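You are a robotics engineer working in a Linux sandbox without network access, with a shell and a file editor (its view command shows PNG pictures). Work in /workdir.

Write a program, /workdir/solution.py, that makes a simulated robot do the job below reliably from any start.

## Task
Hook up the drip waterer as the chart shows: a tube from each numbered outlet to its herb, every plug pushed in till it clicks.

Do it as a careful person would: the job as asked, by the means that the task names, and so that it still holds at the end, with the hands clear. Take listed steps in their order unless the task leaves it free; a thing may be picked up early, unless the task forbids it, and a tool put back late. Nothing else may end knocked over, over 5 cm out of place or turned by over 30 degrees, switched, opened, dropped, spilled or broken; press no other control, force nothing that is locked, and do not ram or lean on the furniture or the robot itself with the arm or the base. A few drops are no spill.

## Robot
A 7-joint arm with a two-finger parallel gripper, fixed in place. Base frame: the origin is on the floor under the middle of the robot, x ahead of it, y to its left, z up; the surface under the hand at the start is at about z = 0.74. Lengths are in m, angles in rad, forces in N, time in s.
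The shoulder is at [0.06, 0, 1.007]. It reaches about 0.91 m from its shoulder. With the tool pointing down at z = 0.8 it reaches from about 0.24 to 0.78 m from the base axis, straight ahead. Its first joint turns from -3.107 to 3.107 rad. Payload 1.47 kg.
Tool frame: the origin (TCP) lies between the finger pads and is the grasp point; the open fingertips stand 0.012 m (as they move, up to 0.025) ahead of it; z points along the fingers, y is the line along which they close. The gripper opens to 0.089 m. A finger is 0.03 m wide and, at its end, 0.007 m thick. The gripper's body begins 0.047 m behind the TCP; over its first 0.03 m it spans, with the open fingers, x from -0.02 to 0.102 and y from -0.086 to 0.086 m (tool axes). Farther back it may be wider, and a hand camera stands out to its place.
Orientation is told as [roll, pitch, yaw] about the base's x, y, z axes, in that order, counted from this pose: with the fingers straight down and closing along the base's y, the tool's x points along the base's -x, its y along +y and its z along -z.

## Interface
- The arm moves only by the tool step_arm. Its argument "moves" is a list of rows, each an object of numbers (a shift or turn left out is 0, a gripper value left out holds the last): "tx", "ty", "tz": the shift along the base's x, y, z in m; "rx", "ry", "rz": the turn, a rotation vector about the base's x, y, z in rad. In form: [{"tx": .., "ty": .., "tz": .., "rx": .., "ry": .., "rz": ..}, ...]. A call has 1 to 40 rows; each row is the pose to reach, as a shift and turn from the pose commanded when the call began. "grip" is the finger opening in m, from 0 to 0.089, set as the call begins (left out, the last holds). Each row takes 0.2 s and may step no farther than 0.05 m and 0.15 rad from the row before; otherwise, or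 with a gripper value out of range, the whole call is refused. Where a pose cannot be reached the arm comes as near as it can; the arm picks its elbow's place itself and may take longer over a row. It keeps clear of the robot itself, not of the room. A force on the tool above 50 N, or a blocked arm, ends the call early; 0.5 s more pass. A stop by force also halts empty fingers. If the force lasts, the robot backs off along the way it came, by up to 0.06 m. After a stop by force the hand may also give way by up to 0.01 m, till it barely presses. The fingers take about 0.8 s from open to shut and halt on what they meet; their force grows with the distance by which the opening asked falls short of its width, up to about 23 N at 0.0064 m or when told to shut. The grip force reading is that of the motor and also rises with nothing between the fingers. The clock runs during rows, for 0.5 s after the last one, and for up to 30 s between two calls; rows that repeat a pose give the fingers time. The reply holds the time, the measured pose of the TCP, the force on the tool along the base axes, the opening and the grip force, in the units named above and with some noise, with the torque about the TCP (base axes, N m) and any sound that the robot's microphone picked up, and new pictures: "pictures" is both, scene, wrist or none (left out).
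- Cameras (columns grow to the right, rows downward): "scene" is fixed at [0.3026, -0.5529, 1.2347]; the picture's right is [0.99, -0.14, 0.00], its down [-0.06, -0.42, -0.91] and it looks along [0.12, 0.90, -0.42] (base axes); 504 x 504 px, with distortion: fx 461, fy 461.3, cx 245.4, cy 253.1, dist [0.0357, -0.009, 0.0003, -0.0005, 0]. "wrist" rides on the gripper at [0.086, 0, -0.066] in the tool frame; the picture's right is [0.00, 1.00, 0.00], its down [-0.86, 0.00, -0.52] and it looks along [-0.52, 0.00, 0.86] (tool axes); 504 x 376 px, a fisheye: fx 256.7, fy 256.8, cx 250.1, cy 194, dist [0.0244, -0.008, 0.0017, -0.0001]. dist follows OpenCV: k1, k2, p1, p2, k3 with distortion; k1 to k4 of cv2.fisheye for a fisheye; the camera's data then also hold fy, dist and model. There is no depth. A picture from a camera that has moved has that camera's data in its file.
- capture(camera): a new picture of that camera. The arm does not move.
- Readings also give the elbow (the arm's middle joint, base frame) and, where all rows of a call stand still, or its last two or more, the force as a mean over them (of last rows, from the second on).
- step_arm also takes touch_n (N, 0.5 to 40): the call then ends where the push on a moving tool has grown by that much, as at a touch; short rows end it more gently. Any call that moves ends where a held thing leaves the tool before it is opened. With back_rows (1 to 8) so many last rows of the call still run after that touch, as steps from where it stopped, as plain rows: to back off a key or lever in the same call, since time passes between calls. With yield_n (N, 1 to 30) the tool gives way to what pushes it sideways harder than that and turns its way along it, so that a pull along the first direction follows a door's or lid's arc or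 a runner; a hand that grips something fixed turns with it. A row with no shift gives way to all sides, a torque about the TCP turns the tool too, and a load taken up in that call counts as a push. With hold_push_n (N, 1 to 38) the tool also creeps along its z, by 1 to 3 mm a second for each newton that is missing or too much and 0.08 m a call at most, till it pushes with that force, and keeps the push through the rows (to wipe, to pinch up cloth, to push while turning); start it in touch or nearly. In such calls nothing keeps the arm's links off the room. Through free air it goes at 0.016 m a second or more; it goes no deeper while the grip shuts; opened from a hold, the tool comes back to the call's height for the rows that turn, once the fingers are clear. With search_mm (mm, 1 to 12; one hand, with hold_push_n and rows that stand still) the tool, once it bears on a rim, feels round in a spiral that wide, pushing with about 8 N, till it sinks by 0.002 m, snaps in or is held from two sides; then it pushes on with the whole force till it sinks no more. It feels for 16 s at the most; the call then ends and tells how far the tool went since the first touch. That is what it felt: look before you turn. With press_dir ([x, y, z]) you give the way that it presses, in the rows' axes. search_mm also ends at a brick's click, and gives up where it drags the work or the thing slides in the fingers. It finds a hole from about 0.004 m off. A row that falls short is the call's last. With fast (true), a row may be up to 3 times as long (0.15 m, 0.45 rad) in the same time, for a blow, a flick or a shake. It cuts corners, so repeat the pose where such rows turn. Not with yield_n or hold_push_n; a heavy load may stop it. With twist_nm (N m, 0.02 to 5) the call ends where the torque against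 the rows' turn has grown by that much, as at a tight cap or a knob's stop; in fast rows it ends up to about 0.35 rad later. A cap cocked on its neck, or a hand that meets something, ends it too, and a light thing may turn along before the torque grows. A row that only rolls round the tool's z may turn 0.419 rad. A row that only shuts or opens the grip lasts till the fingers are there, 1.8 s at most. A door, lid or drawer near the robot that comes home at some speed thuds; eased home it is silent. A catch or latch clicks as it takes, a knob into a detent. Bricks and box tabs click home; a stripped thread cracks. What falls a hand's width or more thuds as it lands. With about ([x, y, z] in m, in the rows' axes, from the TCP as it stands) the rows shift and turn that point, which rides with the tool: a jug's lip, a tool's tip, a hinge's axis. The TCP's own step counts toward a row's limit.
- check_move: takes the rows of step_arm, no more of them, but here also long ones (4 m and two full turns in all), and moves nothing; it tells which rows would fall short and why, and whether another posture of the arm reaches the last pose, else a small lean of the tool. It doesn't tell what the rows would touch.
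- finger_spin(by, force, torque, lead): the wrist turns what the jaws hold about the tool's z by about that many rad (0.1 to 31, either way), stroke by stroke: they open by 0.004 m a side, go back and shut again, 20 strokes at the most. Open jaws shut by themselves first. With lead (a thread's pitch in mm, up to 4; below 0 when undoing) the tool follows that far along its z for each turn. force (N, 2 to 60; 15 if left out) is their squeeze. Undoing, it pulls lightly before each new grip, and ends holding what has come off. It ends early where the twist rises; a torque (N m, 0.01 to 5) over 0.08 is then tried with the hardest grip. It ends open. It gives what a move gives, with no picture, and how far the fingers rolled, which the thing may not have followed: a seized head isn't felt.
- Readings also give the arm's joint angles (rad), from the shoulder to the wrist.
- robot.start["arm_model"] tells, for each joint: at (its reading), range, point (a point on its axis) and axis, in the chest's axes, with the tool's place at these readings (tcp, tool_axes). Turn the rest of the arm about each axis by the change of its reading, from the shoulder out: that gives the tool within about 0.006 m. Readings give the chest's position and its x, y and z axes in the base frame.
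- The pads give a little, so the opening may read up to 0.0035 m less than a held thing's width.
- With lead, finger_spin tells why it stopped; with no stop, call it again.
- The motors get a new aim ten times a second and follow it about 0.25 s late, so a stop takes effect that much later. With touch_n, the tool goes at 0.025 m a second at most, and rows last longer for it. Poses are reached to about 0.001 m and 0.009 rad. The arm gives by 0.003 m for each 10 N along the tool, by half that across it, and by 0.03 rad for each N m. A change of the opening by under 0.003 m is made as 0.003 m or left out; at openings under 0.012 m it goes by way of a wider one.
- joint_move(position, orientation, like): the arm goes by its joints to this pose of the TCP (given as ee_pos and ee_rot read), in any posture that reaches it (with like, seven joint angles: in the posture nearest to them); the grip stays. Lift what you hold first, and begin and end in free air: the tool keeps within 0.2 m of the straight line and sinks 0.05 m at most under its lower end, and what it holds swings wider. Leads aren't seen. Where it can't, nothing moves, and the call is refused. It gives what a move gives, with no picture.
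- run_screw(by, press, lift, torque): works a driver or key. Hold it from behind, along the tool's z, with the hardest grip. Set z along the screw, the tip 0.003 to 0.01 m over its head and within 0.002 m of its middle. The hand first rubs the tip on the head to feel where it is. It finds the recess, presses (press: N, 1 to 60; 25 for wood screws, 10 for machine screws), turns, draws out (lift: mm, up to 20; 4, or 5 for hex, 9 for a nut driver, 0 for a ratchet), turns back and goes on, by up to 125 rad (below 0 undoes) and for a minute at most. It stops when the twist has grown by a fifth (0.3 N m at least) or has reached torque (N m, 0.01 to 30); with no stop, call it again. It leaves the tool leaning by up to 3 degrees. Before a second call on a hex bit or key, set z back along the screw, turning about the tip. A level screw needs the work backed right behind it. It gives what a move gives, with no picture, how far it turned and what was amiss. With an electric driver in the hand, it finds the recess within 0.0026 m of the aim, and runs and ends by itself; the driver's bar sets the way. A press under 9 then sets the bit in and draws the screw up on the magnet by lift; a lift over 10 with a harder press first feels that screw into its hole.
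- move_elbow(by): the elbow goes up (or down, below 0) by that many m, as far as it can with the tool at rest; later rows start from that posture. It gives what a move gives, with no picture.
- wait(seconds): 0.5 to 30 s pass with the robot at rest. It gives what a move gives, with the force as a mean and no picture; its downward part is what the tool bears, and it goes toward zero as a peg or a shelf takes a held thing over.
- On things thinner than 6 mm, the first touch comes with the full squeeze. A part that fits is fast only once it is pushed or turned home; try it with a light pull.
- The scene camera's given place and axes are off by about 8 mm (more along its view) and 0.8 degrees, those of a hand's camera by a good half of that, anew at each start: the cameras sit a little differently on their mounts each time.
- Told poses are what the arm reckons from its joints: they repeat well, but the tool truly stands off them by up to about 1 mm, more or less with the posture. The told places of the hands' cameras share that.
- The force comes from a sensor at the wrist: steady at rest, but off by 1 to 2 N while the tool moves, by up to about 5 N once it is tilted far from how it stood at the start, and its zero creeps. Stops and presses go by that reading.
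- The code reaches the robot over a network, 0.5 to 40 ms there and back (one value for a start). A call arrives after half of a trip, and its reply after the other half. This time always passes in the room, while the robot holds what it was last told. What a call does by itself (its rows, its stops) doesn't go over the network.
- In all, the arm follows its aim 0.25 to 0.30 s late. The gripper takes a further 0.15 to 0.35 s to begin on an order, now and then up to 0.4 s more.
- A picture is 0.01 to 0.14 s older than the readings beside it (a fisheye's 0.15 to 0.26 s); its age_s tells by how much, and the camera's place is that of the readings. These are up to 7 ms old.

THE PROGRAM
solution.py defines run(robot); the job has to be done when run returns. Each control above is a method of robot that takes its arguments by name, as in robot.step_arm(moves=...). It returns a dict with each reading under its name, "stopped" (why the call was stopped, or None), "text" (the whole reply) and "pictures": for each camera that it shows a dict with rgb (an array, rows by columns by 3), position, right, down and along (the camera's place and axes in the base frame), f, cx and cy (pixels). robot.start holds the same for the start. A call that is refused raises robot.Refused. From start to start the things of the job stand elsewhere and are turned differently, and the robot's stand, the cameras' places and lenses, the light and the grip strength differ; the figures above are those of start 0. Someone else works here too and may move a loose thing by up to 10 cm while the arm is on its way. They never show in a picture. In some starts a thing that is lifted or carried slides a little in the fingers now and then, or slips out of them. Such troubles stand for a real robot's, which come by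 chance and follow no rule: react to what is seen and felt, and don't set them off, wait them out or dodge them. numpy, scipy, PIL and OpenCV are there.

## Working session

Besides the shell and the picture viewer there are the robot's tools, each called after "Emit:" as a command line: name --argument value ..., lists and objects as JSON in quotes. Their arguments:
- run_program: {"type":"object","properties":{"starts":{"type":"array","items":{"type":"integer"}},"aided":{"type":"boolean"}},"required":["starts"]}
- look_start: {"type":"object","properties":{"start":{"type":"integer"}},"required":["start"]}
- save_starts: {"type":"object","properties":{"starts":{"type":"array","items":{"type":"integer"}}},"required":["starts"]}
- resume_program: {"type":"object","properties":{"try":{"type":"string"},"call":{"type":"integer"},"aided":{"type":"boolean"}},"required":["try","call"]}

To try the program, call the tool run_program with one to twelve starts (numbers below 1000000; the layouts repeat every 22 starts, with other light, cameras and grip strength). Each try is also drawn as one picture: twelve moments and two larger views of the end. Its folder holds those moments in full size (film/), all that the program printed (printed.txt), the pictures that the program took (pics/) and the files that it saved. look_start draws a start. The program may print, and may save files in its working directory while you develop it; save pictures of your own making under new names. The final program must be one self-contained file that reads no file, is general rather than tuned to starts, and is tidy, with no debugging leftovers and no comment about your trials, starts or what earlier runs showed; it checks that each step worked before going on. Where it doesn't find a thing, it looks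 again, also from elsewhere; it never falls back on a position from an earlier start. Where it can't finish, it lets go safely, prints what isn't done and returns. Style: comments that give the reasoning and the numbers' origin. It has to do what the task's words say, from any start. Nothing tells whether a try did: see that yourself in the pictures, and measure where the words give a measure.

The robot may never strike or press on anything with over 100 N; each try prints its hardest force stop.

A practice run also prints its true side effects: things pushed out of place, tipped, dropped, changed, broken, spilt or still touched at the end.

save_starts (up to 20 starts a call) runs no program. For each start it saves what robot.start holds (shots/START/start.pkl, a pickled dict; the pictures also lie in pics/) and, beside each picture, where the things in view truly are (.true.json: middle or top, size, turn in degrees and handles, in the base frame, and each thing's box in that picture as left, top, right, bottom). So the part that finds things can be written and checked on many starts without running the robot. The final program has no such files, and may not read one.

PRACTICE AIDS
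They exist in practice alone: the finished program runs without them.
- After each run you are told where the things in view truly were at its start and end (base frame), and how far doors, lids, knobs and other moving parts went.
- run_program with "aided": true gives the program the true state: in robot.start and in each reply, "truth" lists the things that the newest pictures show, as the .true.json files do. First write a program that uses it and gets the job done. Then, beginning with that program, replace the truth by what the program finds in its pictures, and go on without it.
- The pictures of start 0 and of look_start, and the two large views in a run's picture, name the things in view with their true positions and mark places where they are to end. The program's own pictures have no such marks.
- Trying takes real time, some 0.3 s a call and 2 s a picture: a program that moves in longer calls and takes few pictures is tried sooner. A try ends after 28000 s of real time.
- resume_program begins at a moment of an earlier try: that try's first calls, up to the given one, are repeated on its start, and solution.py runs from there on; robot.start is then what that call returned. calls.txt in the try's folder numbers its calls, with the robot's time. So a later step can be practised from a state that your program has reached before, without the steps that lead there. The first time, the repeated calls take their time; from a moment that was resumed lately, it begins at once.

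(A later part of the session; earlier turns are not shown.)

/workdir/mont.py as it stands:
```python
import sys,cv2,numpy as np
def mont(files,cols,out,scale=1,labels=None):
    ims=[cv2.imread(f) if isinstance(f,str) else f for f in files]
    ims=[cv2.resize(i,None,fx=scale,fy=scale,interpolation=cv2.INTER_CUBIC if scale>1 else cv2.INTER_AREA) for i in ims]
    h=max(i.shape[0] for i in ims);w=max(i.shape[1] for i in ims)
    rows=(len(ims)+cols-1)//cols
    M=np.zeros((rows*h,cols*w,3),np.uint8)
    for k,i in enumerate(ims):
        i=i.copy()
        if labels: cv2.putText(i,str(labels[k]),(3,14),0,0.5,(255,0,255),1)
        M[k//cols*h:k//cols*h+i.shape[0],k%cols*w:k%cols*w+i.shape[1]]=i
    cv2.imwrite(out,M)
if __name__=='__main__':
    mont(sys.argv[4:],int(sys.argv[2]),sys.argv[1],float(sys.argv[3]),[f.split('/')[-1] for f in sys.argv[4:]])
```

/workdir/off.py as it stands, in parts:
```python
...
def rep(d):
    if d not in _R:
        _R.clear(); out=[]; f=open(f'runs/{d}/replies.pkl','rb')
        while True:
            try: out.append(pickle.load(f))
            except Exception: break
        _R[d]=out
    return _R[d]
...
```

```bash
cd /workdir && sed -n 241,470p src/i_job.py; cat mk.py ed.py off.py ins.py lg.sh
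```

```text
        profile = view.sample(view.rubber, Frame(point, pose.heading).grid([-0.005, 0, 0.005], aside, point[2])).mean(0)
        profile = ndimage.uniform_filter1d(profile, 11)
        best = np.argmax(profile - 10 * np.abs(aside))
        say('by tube', self.bench.row.to_local(point).round(3), self.bench.row.axes @ shift, profile[best], aside[best], gap)  #dbg
        pose = pose.shifted(left_of(pose.heading) * aside[best])
        plug.handled = plug.mate.handled = True
        if profile[best] < 0.4 or not self.pinch(pose, gap, (0.0025, 0.008), True):
            raise Setback('a tube could not be gripped')
        self.set_down(pose.shifted(shift), 0.02)

    # -------- carrying and plugging in

    def carry(self, plug, hold, socket):
        """Lifts the plug and takes it along the row, turning it, so that it comes straight at the socket."""
        arm, bench, row = self.arm, self.bench, self.bench.row
        roll = insertion_roll(hold, socket, bench.boxes)[1]
        start, goal = (at_height(p, CARRY_Z) for p in (plug.shoulder - 0.015 * plug.axis, socket.mouth - 0.06 * ahead(socket.heading)))
        (u, v, _), (goal_u, goal_v, _) = row.to_local([start, goal])
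        lane = np.clip(u, goal_u - 0.09, goal_u - 0.05)
        first = hold.pose_for(start, plug.heading, arm.pose.roll)
        last = hold.pose_for(goal, socket.heading, roll)
        yaw = arm.yaw_between(first, last, arm.wrist_turn)
        poses = [arm.pose.shifted(UP * 0.02), first.within_reach()]
        for share in (1 / 3, 2 / 3, 1):
            point = row.to_base([u + (lane - u) * min(2 * share, 1), v + (goal_v - v) * share, CARRY_Z])
            room = min(box.distance(at_height(point, SOCKET_Z)) for box in bench.boxes)
            point -= ahead(row.heading) * max(0.09 - room, 0)
            poses.append(hold.pose_for(point, plug.heading + yaw * share, roll * share).within_reach())
        if not arm.move(*poses, last.within_reach(), pace=0.04, rest=2, touch_n=8, pictures='wrist') or arm.opening < 0.011:
            raise Setback('a tube caught on the way' if arm.opening > 0.011 else 'a plug slipped out of the fingers')

    def lay_down(self, plug, hold):
        """Lays a plug that is still in the hand at the nearest clear place."""
        arm = self.arm
        plug.centre = at_height(arm.pos + arm.axes @ hold.shoulder - ahead(arm.pose.heading) * BODY / 2, TABLE + PLUG_R)
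        plug.heading, plug.pitch = arm.pose.heading, 0.0
        if arm.opening > 0.011:
            _, shift, turn = self.clear_spot(plug)
            plug.centre, plug.heading = plug.centre + shift, plug.heading + turn
            self.set_down(hold.pose_for(plug.shoulder, plug.heading).within_reach(), CARRY_Z - TABLE)

    def before(self, hold, socket, back, up):
        """The pose that holds the plug's shoulder `back` before the socket's mouth and `up` above it."""
        roll = insertion_roll(hold, socket, self.bench.boxes)[1]
        return hold.pose_for(socket.mouth - back * ahead(socket.heading) + up * UP, socket.heading, roll)

    def offset(self, hold, socket):
        """The shoulder from the socket's mouth: into it, to the left and up."""
        return socket.box.frame.axes @ (self.arm.pos + self.arm.axes @ hold.shoulder - socket.mouth)

    def line_up(self, hold, socket):
        """Goes by pictures of the plug in the hand and of the cubes to bring the stem just before and above its cube."""
        arm, box, view = self.arm, socket.box, self.bench.view()
        if hold.match(view) < 0.1:
            say('no plug in hand?')  #dbg
        # From afar the cubes stand against the shaded box and show weakly; close up they must show clearly.
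        frame, contrast = settle_frame([view], box.frame, box.offsets, 0.009, 0.0)
        say('cube', round(contrast, 2), (box.frame.to_local(frame.origin)[:2] * 1000).round(1))  #dbg
        if contrast < 0.08:
            raise Setback('a box is no longer where it was')
        box.frame = frame
        if not arm.move(self.before(hold, socket, 0.02, 0.023), pace=0.02, rest=2, touch_n=6, pictures='wrist'):
            raise Setback('something is in the way of a socket')
        frame, contrast = settle_frame([self.bench.view()], box.frame, [socket.offset], 0.005, 0.0)
        say('cube', round(contrast, 2), (box.frame.to_local(frame.origin)[:2] * 1000).round(1))  #dbg
        if contrast < 0.2:
            raise Setback('a box is no longer where it was')
        box.frame = frame

    def feel_height(self, hold, socket):
        """Lowers the stem onto the cube. The hole forgives only 0.002 up or down, less than the camera can tell."""
        arm, felt = self.arm, 0.0
        if not arm.move(self.before(hold, socket, 0.007, 0.023), pace=0.004, rest=2, touch_n=4):
            return False
        for _ in range(6):
            rows = int((self.offset(hold, socket)[2] - RESTING + 0.009) / 0.0005)
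            if rows < 2 or not arm.shift(-UP * 0.0005 * rows, rows, touch_n=1)['stopped']:
                break
            # In motion the reading wanders by as much as this light touch, so one far from the expected height is repeated.
            felt, last = self.offset(hold, socket)[2] - RESTING, felt
            say('felt', round(felt * 1000, 1))  #dbg
            if abs(felt) < 0.0025 or abs(felt - last) < 0.0005:
                hold.lower(felt, arm.axes)
                return True
        return False

    def twist(self, hold, socket, advance, rows=1):
        """Two twists to and fro about the plug's axis, while the hand is told to go on by `advance`."""
        swings = [0, 0.5, 1, 0.5, 0, -0.5, -1, -0.5] * 2 + [0] * 3
        self.arm.step([np.r_[advance * min((i + 1) / rows, 1), ahead(socket.heading) * TWIST * swing]
                       for i, swing in enumerate(swings)], about=(self.arm.axes @ hold.shoulder).tolist())

    def twist_with(self, hold, socket, push, tare):
        """Twists under a push along the socket (a pull if below 0), giving way to what presses sideways."""
        way, force = ahead(socket.heading), self.arm.force - tare
        # Arm and pads give about 0.0005 per newton along the plug, a quarter of that across it.
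        self.twist(hold, socket, way * np.clip((push + force @ way) * 0.0005, -0.005, 0.005)
                   + (force - (force @ way) * way) * 0.00012)
        say('twist', (self.offset(hold, socket) * 1000).round(1), (socket.box.frame.axes @ (self.arm.force - tare)).round(1), self.arm.reply.get('heard'))  #dbg

    def push_home(self, hold, socket):
        """Pushes the plug in with a to-and-fro twist; True at the click, else it is drawn out again.

        The fit's friction is more than it takes to slide a herb box, about 12 N. A twist uses that friction
        up sideways, so that the plug creeps home under a lighter push.
        """
        arm, way = self.arm, ahead(socket.heading)
        if not arm.move(*(self.before(hold, socket, back, up) for back, up in ((0.008, 0.017), (0.016, 0.017), (0.016, 0.0))),
                        pace=0.005, rest=2):
            return False
        tare = arm.force
        self.twist(hold, socket, way * 0.0105, 10)
        say('enter', (self.offset(hold, socket) * 1000).round(1), (socket.box.frame.axes @ (arm.force - tare)).round(1))  #dbg
        depths = [self.offset(hold, socket)[0]]
        # A stem that has missed the hole stays at least 0.009 short; a shoulder past the mouth is pushing the box.
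        while len(depths) < 20 and depths[-1] < 0.004 and arm.opening > 0.011 and (len(depths) < 2 or depths[-1] > -0.009):
            self.twist_with(hold, socket, min(8.5 + 0.4 * len(depths), 14), tare)
            depths.append(self.offset(hold, socket)[0])
            if any(word in str(arm.reply.get('heard')) for word in ('snap', 'click')):
                arm.shift(way * ((arm.force - tare) @ way) * 0.0004, rest=1)
                return True
        self.draw_out(hold, socket, tare)
        return False

    def draw_out(self, hold, socket, tare):
        """Twists the plug out of the socket and backs off; False if it stays in."""
        arm, way = self.arm, ahead(socket.heading)
        for _ in range(14):
            if not arm.move(arm.pose.shifted(-way * 0.004), pace=0.001, rest=2, touch_n=6 - min((arm.force - tare) @ way, 0)) \
                    or (arm.force - tare) @ way > 3:
                self.twist_with(hold, socket, -9, tare)
            if self.offset(hold, socket)[0] < -0.018:
                return (arm.force - tare) @ way < 4
        return False

    def plug_in(self, hold, socket):
        arm = self.arm
        for _ in range(3):
            self.line_up(hold, socket)
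            if self.feel_height(hold, socket) and self.push_home(hold, socket):
                return
            if not arm.move(self.before(hold, socket, 0.03, max(self.offset(hold, socket)[2], 0) + 0.004),
                            self.before(hold, socket, 0.06, CARRY_Z - SOCKET_Z), pace=0.01, rest=2, touch_n=8, pictures='wrist'):
                break
        raise Setback(f'a plug did not click into {socket.name}')

    def connect(self, plug, socket):
        hold = self.take(plug, socket)
        try:
            self.carry(plug, hold, socket)
            self.plug_in(hold, socket)
        except Setback:
            # A plug that is stuck half way is left in its socket; the next look finds it there.
            if norm(self.offset(hold, socket)) > 0.018:
                self.lay_down(plug, hold)
            raise
        socket.plugged = socket.clicked = True
        plug.socket, plug.centre, plug.heading = socket, socket.seated_plug().centre, socket.heading

    def unplug(self, plug):
        socket, boxes = plug.socket, self.bench.boxes
        pose = plan_plug_grasp(plug, socket, boxes)[1]
        if pose is not None:
            self.look_closely(plug, pose)
            plug.centre[2], plug.heading, plug.pitch = SOCKET_Z, socket.heading, 0.0
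            pose = plan_plug_grasp(plug, socket, boxes)[1]
        if pose is None or not self.pinch(pose, PLUG_GAP, (0.013, 0.0162), False):
            raise Setback(f'the plug in {socket.name} could not be gripped')
        hold = Hold(self.arm.pose, plug)
        self.arm.shift([0, 0, 0], rest=2)
        if not self.draw_out(hold, socket, self.arm.force):
            raise Setback(f'the plug in {socket.name} could not be drawn out')
        socket.plugged, plug.socket, plug.handled, plug.mate.handled = False, None, True, True
        self.arm.move(self.before(hold, socket, 0.06, 0.02), pace=0.01, touch_n=8)
        self.lay_down(plug, hold)

    def advance(self):
        """Does the one thing that the bench, as just seen, calls for."""
        plug = self.misplaced()
        if plug:
            say('== unplug', plug.socket.name)  #dbg
            return self.unplug(plug)
        plug, socket = self.choose()
        self.arm.unwind()
        say('== next', socket.name, self.bench.row.to_local(plug.centre).round(3), round(wrap(plug.heading - self.bench.row.heading) / DEG), round(self.hindrance(plug, socket), 2))  #dbg
        return self.connect(plug, socket) if self.hindrance(plug, socket) < 1 else self.rearrange(plug)

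    def work(self):
        """Looks, acts and looks again until a look shows all five tubes in place. Returns what stopped it, if any."""
        bench, setbacks = self.bench, []
        for _ in range(60):
            try:
                if bench.partner:
                    bench.take_stock()
                else:
                    bench.study()
                if not bench.open_links():
                    return None
                self.advance()
            except (Setback, self.arm.robot.Refused) as setback:
                say('SETBACK', setback)  #dbg
                setbacks.append(setback)
            self.let_go()
            if len(setbacks) == 20:
                return setbacks[-1]
            if len(setbacks) == 6 or _ > 19: return 'dev cap'  #dbg
        return 'the tubes could not be sorted out'


def run(robot):
    job = Job(robot)
    try:
        trouble = job.work()
    except Exception as error:      # whatever it was, the hand must not be left holding or touching anything
        say(__import__('traceback').format_exc())  #dbg
        trouble = repr(error)
        job.let_go()
    if trouble:
        print(f'Stopped: {trouble}.')
        for outlet in job.bench.open_links():
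            print(f'Not done: the tube from {outlet.name} to its herb.')
    else:
        print('All five tubes are plugged in as the chart shows.')
import sys
from dev import build
s=build()
if len(sys.argv)>1 and sys.argv[1]=='final':
    s=''.join(l for l in s.splitlines(True) if '#dbg' not in l)
    import re; s=re.sub(r'\n\n\n(?= +\S)','\n\n',s)
else:
    s=s.replace('def run(robot):','def run_(robot):')+"\n\ndef run(robot):\n    import sys; sys.path.insert(0,'/workdir')\n    import dev; dev.devrun(globals(),robot)\n"
open('solution.py','w').write(s)
def sub(f,old,new,cnt=1):
    f='/workdir/src/'+[x for x in __import__('os').listdir('/workdir/src') if x.startswith(f)][0]
    s=open(f).read(); assert s.count(old)>=1,(f,old[:60]); open(f,'w').write(s.replace(old,new) if cnt==0 else s.replace(old,new,cnt))
def between(f,a,b,new):
    f='/workdir/src/'+[x for x in __import__('os').listdir('/workdir/src') if x.startswith(f)][0]
    s=open(f).read(); i=s.index(a); j=s.index(b,i) if b else len(s); open(f,'w').write(s[:i]+new+s[j:])
from dev import *
core(globals()); say=lambda *a:print('   ',*a); keep=lambda *a:None
np.set_printoptions(precision=3,suppress=True,linewidth=200)
_R={}
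def rep(d):
    if d not in _R:
        _R.clear(); out=[]; f=open(f'runs/{d}/replies.pkl','rb')
        while True:
            try: out.append(pickle.load(f))
            except Exception: break
        _R[d]=out
    return _R[d]
def reply(d,n):
    r=dict(rep(d)[n][2]); r['pictures']={c:dict(p,rgb=cv2.imdecode(p['rgb'],1)[...,::-1].copy()) for c,p in r['pictures'].items()}; return r
def job_at(d,k):
    s=state(f'runs/{d}',k,globals()); j=Job(type('R',(),dict(start=reply(d,s['calls'][-1])))()); b=j.bench
    b.mount,b.boxes,b.row,b.partner,b.plugs=s['mount'],s['boxes'],s['row'],s['partner'],s['plugs']; b.old=s['old']; b.calls=s['calls']
    if not b.partner:
        for o,h in zip(b.sockets[:5],(9,6,8,7,5)): b.partner.update({o:b.sockets[h],b.sockets[h]:o}); b.sockets[h].name='herb '+o.name[-1]
    b.survey=Survey([View(reply(d,n),b.mount) for n in s['calls']],b.row)
    b.to_edge=ndimage.distance_transform_edt(b.survey.on_table())*b.survey.STEP
    return j
def before_line(d,text):
    "call numbers of the last picture before each log line that begins so, with the stock number"
    out=[];n=k=0
    for l in open(f'runs/{d}/log.txt'):
        if l.startswith('  #') and ' PIC ' in l: n=int(l.split()[0][1:])
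        if l.startswith('stock'): k=int(l.split()[1])
        if l.startswith(text): out.append((n,k))
    return out
def bgr(v): return np.clip(v.rgb[...,::-1],0,255).astype(np.uint8)
def grey(a): return cv2.cvtColor(np.clip(a*255,0,255).astype(np.uint8),cv2.COLOR_GRAY2BGR)
import sys,re
for d in sys.argv[1:]:
    print('---',d); cur=None; name=''
    def flush():
        global cur
        if cur: print(name,' '.join(cur))
        cur=None
    for l in open(f'runs/{d}/log.txt'):
        if l.startswith('== next'): flush(); name=('H' if 'herb' in l else 'O')+re.search(r'outlet (\d)',l).group(1)
        if l.startswith('enter'): flush(); cur=[]
        if l.startswith(('enter','twist')) and cur is not None:
            v=[float(x) for x in re.findall(r'-?\d+\.\d*',l)]
            cur.append('%.0f/%.1f'%(v[0],-v[3])+('(%.0f,%.0f)'%(v[4],v[5]) if max(abs(v[4]),abs(v[5]))>2 else '')+('*' if 'snap' in l else ''))
    flush()
#!/bin/bash
grep -v '^  #' runs/$1/log.txt | sed 's/the herb of outlet/herb/; s/ \+/ /g' | cut -c1-${2:-150}
```

```bash
cd /workdir && cat dev.py mm.py t18.py; ls runs | tail -40; df -h . | tail -1; free -m; python ins.py 029_start41 029_start36 029_start38 029_start42
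```

```text
import glob,json,pickle,os,sys,cv2,numpy as np
from mont import mont
def build():
    return ''.join(open(f).read() for f in sorted(glob.glob('/workdir/src/*.py')))
def load(f):
    p=json.load(open(f.replace('.png','.json'))); p['rgb']=cv2.imread(f)[...,::-1].copy(); return p
def core(g):
    open('/tmp/core_%d.py'%os.getpid(),'w').write(build()); exec(compile(build(),'/tmp/core_%d.py'%os.getpid(),'exec'),g)
def truth_plugs(s):
    P=[]
    for k in (s%22,s%22+22,s%22+44):
        for c in('wrist','scene'):
            f=f'/workdir/shots/{k}/pics/000_{c}.true.json'
            if os.path.exists(f):
                for t in json.load(open(f))['things']:
                    if t['name']=='tube plug' and all(np.linalg.norm(np.array(t['centre'])-p)>.004 for p in P): P.append(np.array(t['centre']))
    return np.array(P)
def fake(f,opening=.0888):
    """reply for a saved picture; the tool pose from the start's camera-in-tool"""
    from scipy.spatial.transform import Rotation as Ro
    d=os.path.dirname(f); p=load(f); p0=json.load(open(d+'/000_wrist.json'))
    ax=lambda p:np.array([p['right'],p['down'],p['along']]).T
    R0=np.diag([-1.,1,-1]); s=int(d.split('start')[1].split('/')[0])
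    r=pickle.load(open(f'/workdir/shots/{s}/start.pkl','rb')); Rt=Ro.from_euler('xyz',r['ee_rot']).as_matrix()@R0
    C=Rt.T@ax(p0); t=(np.array(p0['position'])-r['ee_pos'])@Rt
    R=Ro.from_matrix(ax(p)@C.T).as_matrix()
    return dict(pictures=dict(wrist=p),opening=opening,ee_pos=np.array(p['position'])-R@t,ee_rot=Ro.from_matrix(R@R0).as_euler('xyz'))
def draw(S,boxes,P,name='no_tube',z=.7428):
    M=S.level(name,z)[0]; M=cv2.cvtColor(np.clip(M*200,0,255).astype(np.uint8),cv2.COLOR_GRAY2BGR)
    M[~S.on_table()]=(M[~S.on_table()]*[1,.85,.85]).astype(np.uint8)
    c=lambda p:(S.cell(np.array(p))[...,::-1]*16).astype(np.int32)
    for b in boxes:
        if b.frame:
            for lo,hi in b.blocks(): cv2.polylines(M,[c(b.frame.to_base([[lo[0],lo[1],0],[lo[0],hi[1],0],[hi[0],hi[1],0],[hi[0],lo[1],0]]))],True,(255,255,0),1,16,4)
    cols=[(0,0,255),(0,255,0),(255,80,0),(0,255,255),(255,0,255)]; k=0
    for i,p in enumerate(P):
        cv2.line(M,tuple(c(p.centre-p.axis*.013)),tuple(c(p.centre+p.axis*.024)),(0,120,255),2,16,4)
        if p.mate is not None and p.mate in P[i:]: cv2.polylines(M,[c(p.tube[:37]),c(p.mate.tube[:37])],False,cols[k%5],1,16,4); k+=1
        cv2.circle(M,tuple(c(p.centre+p.axis*.024)),32,(255,255,255),-1,16,4)
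    return M[::-1,::-1][110:430,120:900].copy()
class Logged:
    """passes calls on, keeps the replies (without pixels) and a log"""
    def __init__(s,robot):
        import time
        s.r=robot; s.Refused=robot.Refused; s.start=robot.start; s.log=open('log.txt','w'); s.f=open('replies.pkl','wb'); s.n=0; s.truth={}; s.t0=time.time(); s.keep('start',{},robot.start)
    def keep(s,name,kw,r):
        q=dict(r); q['pictures']={c:{k:(cv2.imencode('.png',np.asarray(v)[...,::-1])[1] if k=='rgb' else v) for k,v in p.items()} for c,p in (r.get('pictures') or {}).items()}
        pickle.dump((name,kw,q),s.f); s.f.flush()
    def say(s,*a):
        print(*a,file=s.log,flush=True)
    def __getattr__(s,name):
        def call(**kw):
            import time
            r=getattr(s.r,name)(**kw); s.n+=1; r['n']=s.n; s.keep(name,kw,r)
            if r.get('pictures') and r.get('truth'): s.truth[s.n]=r['truth']
            if name!='check_move' and 'ee_pos' in r:
                s.say(f"  #{s.n} {name[:4]} n{len(kw.get('moves',[]))}",{k:v for k,v in kw.items() if k not in('moves','pictures')} or '','PIC' if r.get('pictures') else '','t%.0f/%.0f'%(r['clock'],time.time()-s.t0),np.round(r['ee_pos'],4).tolist(),'F',np.round(r['wrist_force'],1).tolist(),'o',r['opening'],'j',np.round(r['joint angles'],1).tolist(),r.get('heard') or '',(r['stopped'] or '')[:60])
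            else: s.say(f"  #{s.n} {name}",r.get('text','')[:200].replace('\n',' '))
            return r
        return call
def replies(d):
    out=[]; f=open(d+'/replies.pkl','rb')
    while True:
        try: name,kw,r=pickle.load(f)
        except Exception: return out
        for p in r['pictures'].values(): p['rgb']=cv2.imdecode(p['rgb'],1)[...,::-1].copy()
        out.append((name,kw,r))
def shots(d): return [r for _,_,r in replies(d) if 'wrist' in r['pictures']]
class Replay:
    class Refused(Exception): pass
    class End(BaseException): pass
    def __init__(s,d,upto=10**9): s.q=replies(d); s.start=s.q[0][2]; s.n=0; s.upto=upto
    def say(s,*a): print(*a)
    def __getattr__(s,name):
        def call(**kw):
            s.n+=1
            if s.n>=min(len(s.q),s.upto+1) or s.q[s.n][0]!=name: raise Replay.End(s.n)
            return s.q[s.n][2]
        return call
class Pk(pickle.Pickler):
    def persistent_id(s,o):
        if isinstance(o,type) and o.__name__ in('Plug','Socket','Box','Frame'): return o.__name__
def state(d,k,g):
    class U(pickle.Unpickler):
        def persistent_load(s,n): return g[n]
    return U(open(f'{d}/state{k:02d}.pkl','rb')).load()
def true_pairs(truths):
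    out=[]
    for T in truths:
        for i,t in enumerate(T):
            if t['name']=='drip tube' and [x['name'] for x in T[i+1:i+3]]==['tube plug']*2 and (i+3>=len(T) or T[i+3]['name']!='tube plug'):
                out.append((np.array(T[i+1]['centre']),np.array(T[i+2]['centre'])))
    return out
def devrun(g,robot,fn=None):
    """runs the program with logging; g = its globals"""
    import traceback
    np.set_printoptions(precision=4,suppress=True,linewidth=200)
    if not isinstance(robot,Replay): robot=Logged(robot)
    def say(*a): robot.say(*[round(float(x),4) if isinstance(x,(float,np.floating)) else x for x in a])
    n=[0]
    def keep(tag,b,plugs):
        n[0]+=1
        V=b.survey.views
        say(tag,n[0],'views',len(V),'hid',sum(p.hidden for p in plugs),[(round(p.cost),round(min(999,sorted(p.regret.values())[1])),'S'*(bool(p.socket)+bool(p.mate.socket))) for i,p in enumerate(plugs) if p.mate in plugs[i:]],'boxes',[((b.row.to_local(x.frame.origin)[:2]*1000).round().astype(int).tolist()) for x in b.boxes])
        if isinstance(robot,Replay): return
        for a,c in true_pairs([robot.truth[v.n] for v in V if v.n in robot.truth]):
            p,q=(min(plugs,key=lambda p:np.linalg.norm(p.centre-x)) for x in(a,c))
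            if p.mate is not q and max(np.linalg.norm(p.centre-a),np.linalg.norm(q.centre-c))<.015: say('WRONG PAIR',b.row.to_local([a,c]).round(3).tolist()); break
        cv2.imwrite('map%02d.png'%n[0],draw(b.survey,b.boxes,plugs))
        with open('state%02d.pkl'%n[0],'wb') as f: Pk(f).dump(dict(mount=b.mount,boxes=b.boxes,row=b.row,partner=b.partner,plugs=plugs,calls=[v.n for v in V],old=getattr(b,'old',None)))
    g['say']=say; g['keep']=keep
    try: (fn or g['run_'])(robot)
    except Exception: say(traceback.format_exc()); print(traceback.format_exc()[-600:])
import sys
from mont import mont
fs=[];L=[]
run=sys.argv[1]
for a in sys.argv[2:]:
    s,ks=a.split(':')
    for k in ks.split(','): fs.append(f'runs/{run}_start{s}/map{int(k):02d}.png'); L.append(f'{s}:{k}')
mont(fs,2,'v/a.png',1,L)
from off import *
import resource,time,tracemalloc
def mem(tag): 
    c,p=tracemalloc.get_traced_memory(); tracemalloc.reset_peak(); print(tag,'now %.0f peak %.0f MB'%(c/1e6,p/1e6),'rss max',resource.getrusage(0).ru_maxrss//1000,'t %.1f'%time.process_time())
d='029_start41'; s=state('runs/'+d,2,globals()); R=[reply(d,n) for n in s['calls']]
import off; off._R.clear()
tracemalloc.start(); mem('start')
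V=[View(r,s['mount']) for r in R]; mem('views %d'%len(V))
tube_bundle(V[0]); mem('bundle')
find_boxes(V,s['row'],s['boxes']); mem('boxes')
S=Survey(V,s['row']); mem('survey')
P=find_plugs(S); mem('plugs')
T=Tracer(S,s['boxes']); mem('tracer')
link_plugs(T,P,np.zeros((10,10))); mem('link')
chart_colours(V[0],s['row']); mem('chart')
016_start22
016_start25
016_start31
016_start36
016_start37
016_start38
016_start39
016_start41
017_start0
018_start0
019_start22
019_start41
020_start22
020_start41
021_start22
021_start41
022_start22
023_start22
024_start22
025_start22
026_start22
026_start23
026_start24
026_start25
026_start26
026_start41
027_start0
028_start0
029_start22
029_start23
029_start24
029_start25
029_start26
029_start31
029_start36
029_start37
029_start38
029_start40
029_start41
029_start42
/dev/vda        252G  3.3G   78G   4% /
               total        used        free      shared  buff/cache   available
Mem:            3984         343        3606          13         258        3640
Swap:              0           0           0
--- 029_start41
H4 -7/3.4 -5/5.8 -3/6.9 -2/6.0 -0/5.7 2/6.9*
O4 -6/3.1 -5/4.0 -3/6.3 -2/6.7 0/5.3*
H2 -7/2.6 -4/3.8 -3/6.1 -1/7.4(-1,2) 0/7.3(-1,2) 2/6.1*
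O2 -6/2.5 -4/3.6 -1/3.7 2/4.4 5/3.7(2,-0) -3/-1.3(-3,2)
O2 -6/2.8 -4/2.9 -1/4.8 2/3.0 5/3.5 0/-0.5(-3,1)
O2 -7/3.8 -5/3.1(2,-3) -1/3.8(2,-4) 2/3.9(1,-4) 5/4.0(2,-4)
O2 -6/2.2 -4/3.9 -1/5.5 2/4.5 5/4.7*
H3 -6/2.3 -4/4.5 -3/6.7 -2/6.7 0/6.4 2/6.9*
O3 -7/3.0 -5/4.4 -3/5.4 -2/7.4 -0/7.3 1/6.9 3/7.1 5/7.3*
H5 -7/2.5 -4/5.7 -2/4.1 0/5.2 2/4.9 4/6.3*
O5 -7/3.2 -4/4.0 -1/3.4 2/4.5 4/4.5 6/5.7 2/-1.1(4,1)
O5 -7/3.5 -5/4.8 -3/5.5 -1/5.4 2/5.1 4/5.0 -3/-0.4(3,0)
O5 -6/2.9 -4/4.2 -1/3.7 2/6.8(0,4) 3/6.8(0,3) 5/6.9(-0,3) 1/-2.5(1,2) -5/-0.7
O5 -6/2.4 -5/5.4(-2,3) -2/3.6 1/4.4 3/4.5 6/4.8 2/-0.9(2,-2)
O5 -8/2.2(0,-3) -4/4.3(-1,-4) -2/4.6(-0,-3) 0/4.2(-1,-3) 3/4.1(-1,-4) 6/4.9(-1,-3) 2/-0.1
O5 -7/4.7 -6/4.5(-1,-2) -3/4.5(-1,-2) -0/3.7(-0,-5) 3/3.9(-2,-6) 7/3.7(-2,-6) -1/0.2
--- 029_start36
H4 -7/2.1 -5/4.9 -4/7.5 -2/6.8 -1/7.7 1/6.9*
O4 -7/3.0 -6/5.7 -5/7.7 -4/7.9 -3/7.8 -1/8.2 1/6.2*
H3 -6/2.9 -5/4.6 -3/7.7 -2/6.6 -1/6.7 1/6.6*
O3 -6/2.5 -4/4.5 -3/5.8 -1/7.0 1/6.6 3/5.4 6/5.1*
H2 -8/7.0 -7/7.7 -7/7.7 -6/9.3 -6/9.1 -5/8.9 -4/8.7 -3/8.7 -2/10.0(-1,2) -1/10.5(-0,2) 0/11.8(-0,3) 1/10.7(-1,3) 2/10.5 4/11.3(-1,2) 5/10.6 0/-0.9(1,-4)
H2 -8/5.2(3,2) -6/7.4(3,4) -5/6.5(2,3) -5/8.1(2,2) -4/9.3(3,2) -4/8.6(2,3) -3/9.4(3,2) -2/8.8(2,3) -2/11.3(3,3) -2/11.4 -2/12.4(2,2) -1/11.6 -1/12.5 -0/12.3 1/11.6 1/11.4 3/12.4 3/11.2 5/13.0 2/-3.8 -3/-0.1(0,-2)
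H2 -7/4.0 -6/6.8(2,3) -5/7.4(2,3) -4/7.2(3,2) -4/9.4(3,2) -3/8.3(2,2) -2/8.5(2,1) -2/11.3(2,2) -2/11.5(2,2) -1/10.6 -1/12.0 -1/11.7 -0/11.8 0/10.8 2/11.6 3/11.0 5/10.9 3/-4.4 -1/-1.4
H2 -8/3.7 -6/6.4 -5/6.0 -4/9.0(0,3) -4/9.0(1,3) -3/8.4(0,3) -2/8.8(1,3) -1/8.7(0,3) 1/8.7(0,3) 3/8.2*
--- 029_start38
H4 -7/2.9 -6/8.4(-0,3) -3/6.7(-0,7) -0/1.0
H4 -7/5.6 -6/7.1 -6/7.2 -4/7.1 -2/7.8 -2/9.9(-1,4) -1/8.8 1/9.7 2/9.2(-3,1) 3/7.4(-3,-0) 6/6.7(-4,-1) -1/-0.7(3,-4) -5/-0.2
H4 -7/6.8(0,5) -6/4.0 -5/9.3(-0,4) -4/8.5 -3/8.5 -2/9.5(-1,2) -1/7.2 1/8.7(-2,1) 2/7.5(-2,-0) 5/7.8(-3,-0) -1/-0.5(2,-2) -7/0.9(4,-2)
H4 -7/3.9(2,1) -5/4.8 -5/9.1(2,2) -4/6.6 -3/8.3(0,2) -2/8.1 -0/8.3 1/9.9(-0,3) 2/9.4(-1,3) 2/8.9 4/10.1 5/9.6(-3,2) 1/-1.9(3,-1) -3/-1.6(4,-1) -8/0.2
H4 -6/3.0 -4/3.3 -2/7.6 -1/5.8 1/6.0*
O4 -7/2.3 -5/4.7 -4/8.4 -2/7.1 -0/6.9 1/6.7*
H3 -8/3.4 -4/3.6 -2/5.1 -1/6.6 0/5.7 2/6.9 4/6.5 6/6.1(2,0) 1/-3.6 -9/0.2
H3 -8/3.6 -4/4.0(2,1) -3/3.9 -1/4.6(3,1) 1/5.7 9/0.0(-4,-5) -0/0.1
H2 -6/3.2 -5/4.6 -4/6.7 -3/8.7(-2,2) -2/8.8(-1,3) -1/6.6 1/7.0*
O2 -6/0.8 -4/4.5 -2/5.4 0/4.4 4/4.7 6/4.7*
H3 -7/1.4(3,-2) -5/2.9(3,-3) -4/2.9(3,0) -3/4.3(4,-1) -1/6.2 1/5.2(4,-2) 2/5.9(5,-2) 4/6.8(4,-1) 6/6.8(5,-2) 3/1.7(5,-5) -3/1.3(-1,-11) -14/-0.2
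H3 -7/2.2(2,-1) -6/2.9(2,-1) 0/1.4
--- 029_start42
H3 -8/4.8 -5/4.4 -3/3.0 -2/5.1 -0/5.5(2,-0) 1/7.2 2/7.0 5/4.1(5,-1) -1/0.3
H4 -6/3.0 -5/5.1 -4/7.6(-2,1) -3/9.0(-1,2) -2/7.2 -0/6.8*
O4 -6/1.6 -4/3.5 -3/7.4 -2/7.9 -1/6.7 1/6.5*
H3 -7/4.0 -5/3.6 -3/5.1 -0/3.1 2/2.7 5/4.7(1,2) 1/0.4(4,-2) -6/-0.2
H3 -7/3.1 -6/4.0 -4/3.8 -2/3.4(4,-0) 2/2.8(4,1) 4/5.1(2,2) -2/0.1(4,-1)
H3 -8/3.6 -7/3.2(3,-1) -5/3.9(4,-1) -2/5.1(3,-0) 1/5.7(2,1) 3/4.7(3,1) 6/5.9 0/1.5
```

```bash
cd /workdir && grep -n -B14 -A14 -m1 'enter' runs/029_start42/log.txt | cut -c1-210; python - <<'E'
from off import *
R=rep('029_start42')
import json
for n,(name,kw,r) in enumerate(R):
    if r.get('truth') and n>25:
        print(n,name); 
        for t in r['truth']: print(json.dumps(t)[:330])
        print(r['text'][:900])
        break
E
```

```text
38-  #31 step n5 {'touch_n': 8} PIC t112/345 [0.5112, 0.6348, 0.8625] F [0.2, -0.8, 0.9] o 0.0143 j [1.4, 0.9, -0.5, 1.5, 0.4, -0.1, 1.0]  
39-in hand 0.57 -1.5 0.4
40-cube 0.16 [0. 1.]
41-  #32 step n5 {'touch_n': 6} PIC t115/353 [0.5534, 0.6389, 0.8437] F [0.5, -0.7, 0.8] o 0.0143 j [1.2, 1.0, -0.4, 1.4, 0.3, -0.1, 1.0]  
42-cube 0.31 [ 1.4 -0.6]
43-  #33 step n6 {'touch_n': 4}  t117/359 [0.5674, 0.6397, 0.8426] F [0.2, -1.1, 1.0] o 0.0143 j [1.2, 1.1, -0.4, 1.3, 0.3, -0.0, 1.0]  
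44-  #34 step n33 {'touch_n': 1}  t119/363 [0.5672, 0.6399, 0.8392] F [0.3, -0.6, 1.1] o 0.0143 j [1.2, 1.1, -0.4, 1.3, 0.3, -0.0, 1.0]  stopped in row 8: the force on the tool changed by as much a
45-felt 4.4
46-  #35 step n26 {'touch_n': 1}  t124/372 [0.5672, 0.64, 0.8317] F [0.3, -0.6, 1.9] o 0.0143 j [1.2, 1.1, -0.4, 1.3, 0.3, -0.0, 1.0]  stopped in row 19: the force on the tool changed by as much 
47-felt -3.0
48-  #36 step n11 {'touch_n': 1}  t125/374 [0.5672, 0.64, 0.8317] F [0.1, -0.4, 1.9] o 0.0143 j [1.2, 1.1, -0.4, 1.3, 0.3, -0.0, 1.0]  stopped in row 3: the force on the tool changed by as much a
49-felt -3.0
50-  #37 step n9   t127/380 [0.5586, 0.6406, 0.8168] F [0.4, -0.6, 1.6] o 0.0143 j [1.2, 1.1, -0.4, 1.3, 0.3, -0.1, 1.0]  
51-  #38 step n19 {'about': [0.026813111859091316, 0.012874386204639411, -0.015200000000000052]}  t131/394 [0.5661, 0.6427, 0.8154] F [-4.1, -0.2, 1.0] o 0.0143 j [1.2, 1.1, -0.4, 1.2, 0.4, -0.0, 0.9]  
52:enter [-8.2  1.1 -1.6] [-4.8  0.4 -0.4]
53-  #39 step n19 {'about': [0.026740017358556713, 0.012923349983962266, -0.01528696453094801]}  t136/409 [0.5689, 0.6428, 0.8159] F [-3.7, -1.0, 2.1] o 0.0143 j [1.2, 1.2, -0.4, 1.2, 0.6, -0.0, 0.7]  
54-twist [-5.3  0.9 -1. ] [-4.4  0.1  0.8] None
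55-  #40 step n19 {'about': [0.026828208753446426, 0.012878593246266126, -0.015169767262324208]}  t140/428 [0.5711, 0.6437, 0.8161] F [-2.4, 1.0, 1.9] o 0.0143 j [1.3, 1.2, -0.5, 1.2, 0.8, 0.0, 0.6]  
56-twist [-3.3  1.7 -1. ] [-3.   1.5  0.7] None
57-  #41 step n19 {'about': [0.026646040899886533, 0.01295069698851744, -0.01542727259069259]}  t144/445 [0.5725, 0.6446, 0.8147] F [-5.4, -0.4, 2.3] o 0.0143 j [1.3, 1.2, -0.6, 1.1, 1.0, 0.1, 0.5]  
58-twist [-1.7  2.5 -2.3] [-5.1  0.9  0.7] None
59-  #42 step n19 {'about': [0.026696573107402057, 0.012998899252182594, -0.015298836238979072]}  t150/460 [0.5739, 0.6464, 0.8137] F [-5.1, 1.4, 1.2] o 0.0143 j [1.3, 1.3, -0.6, 1.1, 1.1, 0.1, 0.5]  
60-twist [-0.3  4.2 -3.5] [-5.5  2.2 -0.2] None
61-  #43 step n19 {'about': [0.026611286469862654, 0.012978582277755763, -0.015463784213211968]}  t154/474 [0.5754, 0.647, 0.8144] F [-6.4, -0.1, 1.9] o 0.0143 j [1.3, 1.2, -0.5, 1.1, 0.9, 0.1, 0.5]  
62-twist [ 1.3  4.6 -2.8] [-7.2  0.7  0.9] None
63-  #44 step n19 {'about': [0.026621108699740065, 0.01292227002340562, -0.015494008414647615]}  t159/489 [0.5764, 0.6473, 0.8142] F [-6.7, -0.4, 1.8] o 0.0143 j [1.3, 1.3, -0.6, 1.1, 1.1, 0.1, 0.5]  
64-twist [ 2.2  4.9 -3. ] [-7.   0.9  0.3] None
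65-  #45 step n19 {'about': [0.026560179439148433, 0.013003335906243526, -0.015530708650412246]}  t164/508 [0.5791, 0.6493, 0.8138] F [-3.6, 4.5, 0.0] o 0.0143 j [1.3, 1.3, -0.6, 1.1, 1.1, 0.1, 0.5]  
66-twist [ 5.   6.9 -3.4] [-4.1  5.  -1.2] None
26 step_arm
{"name": "drip tube", "centre": [0.344, 0.207, 0.743], "corners": [[0.331, 0.484, 0.747], [0.357, -0.07, 0.747], [0.357, -0.07, 0.747], [0.331, 0.484, 0.747]], "top_z": 0.747}
{"name": "tube plug", "centre": [0.33, 0.505, 0.747], "size": [0.015, 0.015, 0.047], "yaw": 2.0, "tilt": 90, "foot_top_z": [0.74, 0.755]}
{"name": "tube plug", "centre": [0.358, -0.091, 0.747], "size": [0.015, 0.015, 0.047], "yaw": -177.0, "tilt": 90, "foot_top_z": [0.74, 0.755]}
{"name": "drip tube", "centre": [0.377, 0.308, 0.744], "corners": [[0.369, 0.585, 0.747], [0.383, 0.031, 0.747], [0.383, 0.031, 0.747], [0.369, 0.585, 0.747]], "top_z": 0.747}
{"name": "tube plug", "centre": [0.369, 0.606, 0.747], "size": [0.015, 0.015, 0.047], "yaw": 2.0, "tilt": 90, "foot_top_z": [0.739, 0.756]}
{"name": "tube plug", "centre": [0.383, 0.009, 0.747], "size": [0.015, 0.015, 0.047], "yaw": -179.0, "tilt": 90, "foot_top_z": [0.739, 0.756]}
{"name": "drip tube", "centre": [0.461, 0.402, 0.745], "corners": [[0.404, 0.131, 0.747], [0.404, 0.131, 0.747], [0.516, 0.673, 0.747], [0.516, 0.673, 0.747]], "top_z": 0.749}
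{"name": "tube plug", "centre": [0.519, 0.694, 0.748], "size": [0.015, 0.015, 0.047], "yaw": -23.0, "tilt": 94, "foot_top_z": [0.738, 0.759]}
{"name": "tube plug", "centre": [0.4, 0.11, 0.748], "size": [0.015, 0.015, 0.047], "yaw": -173.0, "tilt": 95, "foot_top_z": [0.737, 0.76]}
{"name": "drip tube", "centre": [0.471, 0.23, 0.743], "corners": [[0.455, 0.506, 0.747], [0.483, -0.047, 0.747], [0.483, -0.047, 0.747], [0.455, 0.506, 0.747]], "top_z": 0.747}
{"name": "tube plug", "centre": [0.454, 0.528, 0.747], "size": [0.015, 0.015, 0.047], "yaw": 2.0, "tilt": 90, "foot_top_z": [0.74, 0.755]}
{"name": "tube plug", "centre": [0.484, -0.068, 0.747], "size": [0.015, 0.015, 0.047], "yaw": -178.0, "tilt": 90, "foot_top_z": [0.74, 0.755]}
{"name": "drip tube", "centre": [0.471, 0.311, 0.748], "corners": [[0.393, 0.054, 0.756], [0.393, 0.054, 0.756], [0.459, 0.581, 0.748], [0.459, 0.581, 0.748]], "top_z": 0.756}
{"name": "tube plug", "centre": [0.454, 0.602, 0.748], "size": [0.015, 0.015, 0.047], "yaw": 13.0, "tilt": 89, "foot_top_z": [0.737, 0.758]}
{"name": "tube plug", "centre": [0.381, 0.036, 0.758], "size": [0.015, 0.015, 0.047], "yaw": 143.0, "tilt": 96, "foot_top_z": [0.745, 0.77]}
{"name": "short herb box", "centre": [0.681, 0.606, 0.826], "size": [0.245, 0.154, 0.171], "yaw": -85.0, "tilt": 0, "foot_top_z": [0.74, 0.911]}
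clock: 96.5
ee_pos: [0.5163, 0.6786, 0.7811]
ee_rot: [0.004, 0.683, -1.733]
wrist_force: [0.7, -1.1, 0.4]
moment: [0.1, 0.06, 0.09]
opening: 0.0211
finger_force: 0.0
joint angles: [0.646, 1.257, 0.541, 1.0, -0.222, 0.382, -0.543]
elbow: [0.2771, 0.1979, 1.0551]
joints allow a turn about the tool's z of: [4.189, -2.793]
chest position: [-0.0001, -0.0002, 1.0068]
chest axes: [[1.0, 0.0, 0.0], [0.0, 1.0, 0.0], [0.0, 0.0, 1.0]]
```

```bash
cd /workdir && for s in 41 36; do echo == $s; grep -B2 '^enter' runs/029_start$s/log.txt | grep -v '^--' | awk 'NR%3==1' | cut -c1-150; done; tail -3 runs/029_start41/calls.txt; grep -A12 '^  #1[01][0-9] .*about' runs/029_start41/log.txt | sed 's/{.about.*}//' | cut -c1-160 | head -50
```

```text
== 41
  #24 step n9   t74/317 [-0.0512, -0.3748, 0.8236] F [0.0, -0.1, 0.0] o 0.0148 j [-1.4, -0.1, -0.5, 2.8, -0.0, 0.2, -0.2]  
  #54 step n9   t184/535 [0.3092, -0.4064, 0.824] F [0.7, 0.0, 0.1] o 0.0144 j [-0.8, 0.1, -0.2, 2.4, -0.4, 0.3, 1.0]  
  #83 step n9   t282/712 [0.0594, -0.3921, 0.8239] F [-0.1, -0.3, 0.0] o 0.0148 j [-1.6, -0.1, 0.0, 2.8, -0.2, 0.2, 0.3]  
  #114 step n9   t390/917 [0.3886, -0.4047, 0.8236] F [0.0, -0.7, 0.3] o 0.0148 j [-0.4, 0.3, -0.4, 2.3, -0.2, 0.4, 1.0]  
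  #131 step n9   t449/1084 [0.3874, -0.4107, 0.8231] F [0.1, -0.6, 0.6] o 0.0144 j [-0.3, 0.3, -0.6, 2.2, -0.1, 0.4, 0.8]  
  #148 step n9   t506/1247 [0.3877, -0.4193, 0.8216] F [0.3, -0.6, 0.7] o 0.0144 j [-0.2, 0.4, -0.6, 2.2, 0.0, 0.4, 0.7]  
  #217 step n9   t717/1637 [0.3897, -0.4293, 0.8234] F [0.3, -0.3, 1.4] o 0.0148 j [-1.4, 0.4, 0.6, 2.1, -0.8, 0.6, 1.3]  
  #246 step n10   t813/1811 [0.6318, -0.3858, 0.8234] F [0.3, -0.3, 1.6] o 0.0148 j [-0.5, 0.7, -0.1, 1.6, 0.1, 0.5, 0.5]  
  #276 step n9   t920/2031 [0.3507, -0.4315, 0.8236] F [0.1, -1.0, 2.2] o 0.0148 j [-1.5, 0.3, 0.6, 2.2, -0.7, 0.5, 1.3]  
  #306 step n9   t1030/2261 [0.1668, -0.4094, 0.8261] F [0.1, -1.0, 1.6] o 0.0144 j [-1.5, -0.0, 0.2, 2.6, -0.5, 0.3, 0.8]  
  #337 step n9   t1151/2543 [0.2725, -0.4344, 0.8229] F [0.2, -0.3, 1.2] o 0.0144 j [-0.7, 0.2, -0.4, 2.4, -0.3, 0.3, 0.8]  
  #356 step n9   t1216/2772 [0.2739, -0.4445, 0.8225] F [0.7, -0.3, 1.2] o 0.0144 j [-0.5, 0.2, -0.6, 2.4, -0.2, 0.3, 0.7]  
  #374 step n10   t1278/2996 [0.2856, -0.4495, 0.8185] F [0.5, -0.6, 1.3] o 0.0144 j [-0.4, 0.5, -0.5, 2.0, -0.5, 1.0, 1.0]  
  #414 step n9   t1409/3360 [0.2742, -0.441, 0.819] F [1.0, -0.3, 1.5] o 0.0144 j [-0.3, 0.2, -0.8, 2.5, -0.8, 0.1, 1.3]  
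  #432 step n9   t1470/3560 [0.2739, -0.4499, 0.8183] F [0.9, -0.1, 1.3] o 0.0144 j [0.0, 0.4, -1.0, 2.5, 0.4, 0.0, 0.3]  
  #452 step n9   t1539/3772 [0.2744, -0.4642, 0.8145] F [1.3, -0.3, 1.5] o 0.0144 j [-0.0, 0.5, -0.9, 2.4, 0.8, 0.1, 0.0]  
== 36
  #26 step n9   t100/341 [0.5333, -0.1655, 0.8235] F [-0.3, 0.1, -0.1] o 0.0147 j [0.6, 0.3, -0.9, 2.3, 0.9, 0.5, -1.1]  
  #59 step n9   t198/556 [0.4919, 0.2138, 0.8235] F [-0.4, -0.2, 0.1] o 0.0147 j [0.4, 0.1, 0.0, 2.4, -0.4, 0.3, 0.8]  
  #98 step n9   t317/774 [0.4978, 0.5552, 0.822] F [-0.2, 0.1, -0.3] o 0.0147 j [1.0, 0.7, -0.1, 1.7, 0.6, 0.3, 0.3]  
  #165 step n9   t519/1137 [0.4884, 0.2531, 0.8239] F [0.0, -0.4, 1.1] o 0.0147 j [-0.3, 0.3, 0.8, 2.3, -0.8, 0.5, 1.2]  
  #206 step n9   t644/1406 [0.5278, -0.0557, 0.8199] F [-0.3, -0.3, -0.3] o 0.0144 j [1.9, -0.3, -2.1, 2.5, -0.6, 0.3, 0.2]  
  #234 step n9   t740/1711 [0.5341, -0.0469, 0.8155] F [-0.5, -0.5, 0.0] o 0.0144 j [1.4, 0.8, -1.2, 2.5, 0.4, 0.2, -0.2]  
  #267 step n9   t858/2103 [0.5401, -0.0461, 0.8156] F [-0.2, -0.4, 0.1] o 0.0144 j [1.4, 0.8, -1.2, 2.5, 0.4, 0.2, -0.1]  
  #332 step n9   t1070/2616 [0.5423, -0.0559, 0.8206] F [0.6, -0.1, -0.1] o 0.0147 j [0.2, 0.2, -0.3, 2.4, 0.4, 0.3, -0.5]  
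530 1779.2 s step_arm
531 1780.5 s step_arm
532 1782.7 s step_arm
  #115 step n19   t394/932 [0.3889, -0.4154, 0.8235] F [0.9, 1.7, 0.7] o 0.0148 j [-0.4, 0.3, -0.5, 2.2, -0.2, 0.4, 0.9]  
enter [-5.7 -0.5 -0.3] [-2.5  0.8  0.5]
  #116 step n19   t399/945 [0.3893, -0.4174, 0.8233] F [1.2, 2.7, -1.1] o 0.0148 j [-0.4, 0.3, -0.5, 2.2, -0.2, 0.4, 0.9]  
twist [-3.7 -0.  -0.5] [-3.6  1.1 -1.3] None
  #117 step n19   t404/962 [0.3898, -0.4199, 0.8233] F [1.9, 3.7, -1.1] o 0.0144 j [-0.4, 0.3, -0.5, 2.2, -0.1, 0.4, 0.9]  
twist [-1.2  0.5 -0.5] [-3.7  1.9 -1.6] None
  #118 step n19   t408/978 [0.3901, -0.4229, 0.8231] F [1.0, 3.8, 0.8] o 0.0144 j [-0.3, 0.3, -0.5, 2.2, -0.1, 0.4, 0.8]  
twist [ 1.7  0.7 -0.8] [-4.4  1.4  0.1] None
  #119 step n19   t413/994 [0.39, -0.4263, 0.8233] F [1.9, 2.9, 0.0] o 0.0144 j [-0.3, 0.4, -0.5, 2.2, -0.1, 0.4, 0.8]  
twist [ 5.2  0.7 -0.5] [-3.7  2.1 -0.4] None
  #120 step n6 {'touch_n': np.float64(9.707850647938557)}  t415/998 [0.3896, -0.426, 0.8234] F [3.2, -3.4, -2.5] o 0.0144 j [-0.3, 0.4, -0.6, 2.2, -0.1, 0.4, 0.
  #121 step n6 {'touch_n': 6}  t417/1003 [0.3882, -0.4239, 0.8236] F [0.8, -6.5, -2.3] o 0.0144 j [-0.3, 0.4, -0.6, 2.2, -0.1, 0.4, 0.8]  
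  #122 step n19   t421/1017 [0.3878, -0.4182, 0.8238] F [-3.3, -2.4, 1.7] o 0.0144 j [-0.3, 0.3, -0.6, 2.2, -0.1, 0.4, 0.8]  
twist [-2.8 -1.5  0.1] [ 1.3 -3.3  1.7] None
  #123 step n6 {'touch_n': 6}  t424/1022 [0.3896, -0.4138, 0.8236] F [0.1, -0.4, 0.7] o 0.0144 j [-0.3, 0.3, -0.6, 2.2, -0.1, 0.4, 0.9]  
  #124 step n6 {'touch_n': np.float64(6.309994613575558)}  t425/1028 [0.3896, -0.4101, 0.8234] F [0.1, -0.6, 0.4] o 0.0144 j [-0.3, 0.3, -0.6, 2.2, -0.1, 0.4, 0
  #125 step n6 {'touch_n': np.float64(6.159761420593513)}  t428/1033 [0.3891, -0.4057, 0.823] F [-0.1, -0.2, 0.6] o 0.0144 j [-0.3, 0.3, -0.6, 2.3, -0.1, 0.4, 0
  #126 step n6 {'touch_n': np.float64(6.5407569649746)}  t429/1037 [0.3889, -0.4021, 0.8228] F [-0.1, -0.7, 0.7] o 0.0144 j [-0.3, 0.3, -0.6, 2.3, -0.1, 0.4, 0.
  #127 step n9 {'touch_n': 8} PIC t433/1047 [0.3888, -0.3612, 0.8674] F [0.0, -0.6, 0.2] o 0.0144 j [-0.1, 0.1, -0.6, 2.3, -0.3, 0.5, 1.1]  
in hand 0.39 -1.2 -0.2
cube 0.21 [ 4.5 -1. ]
```

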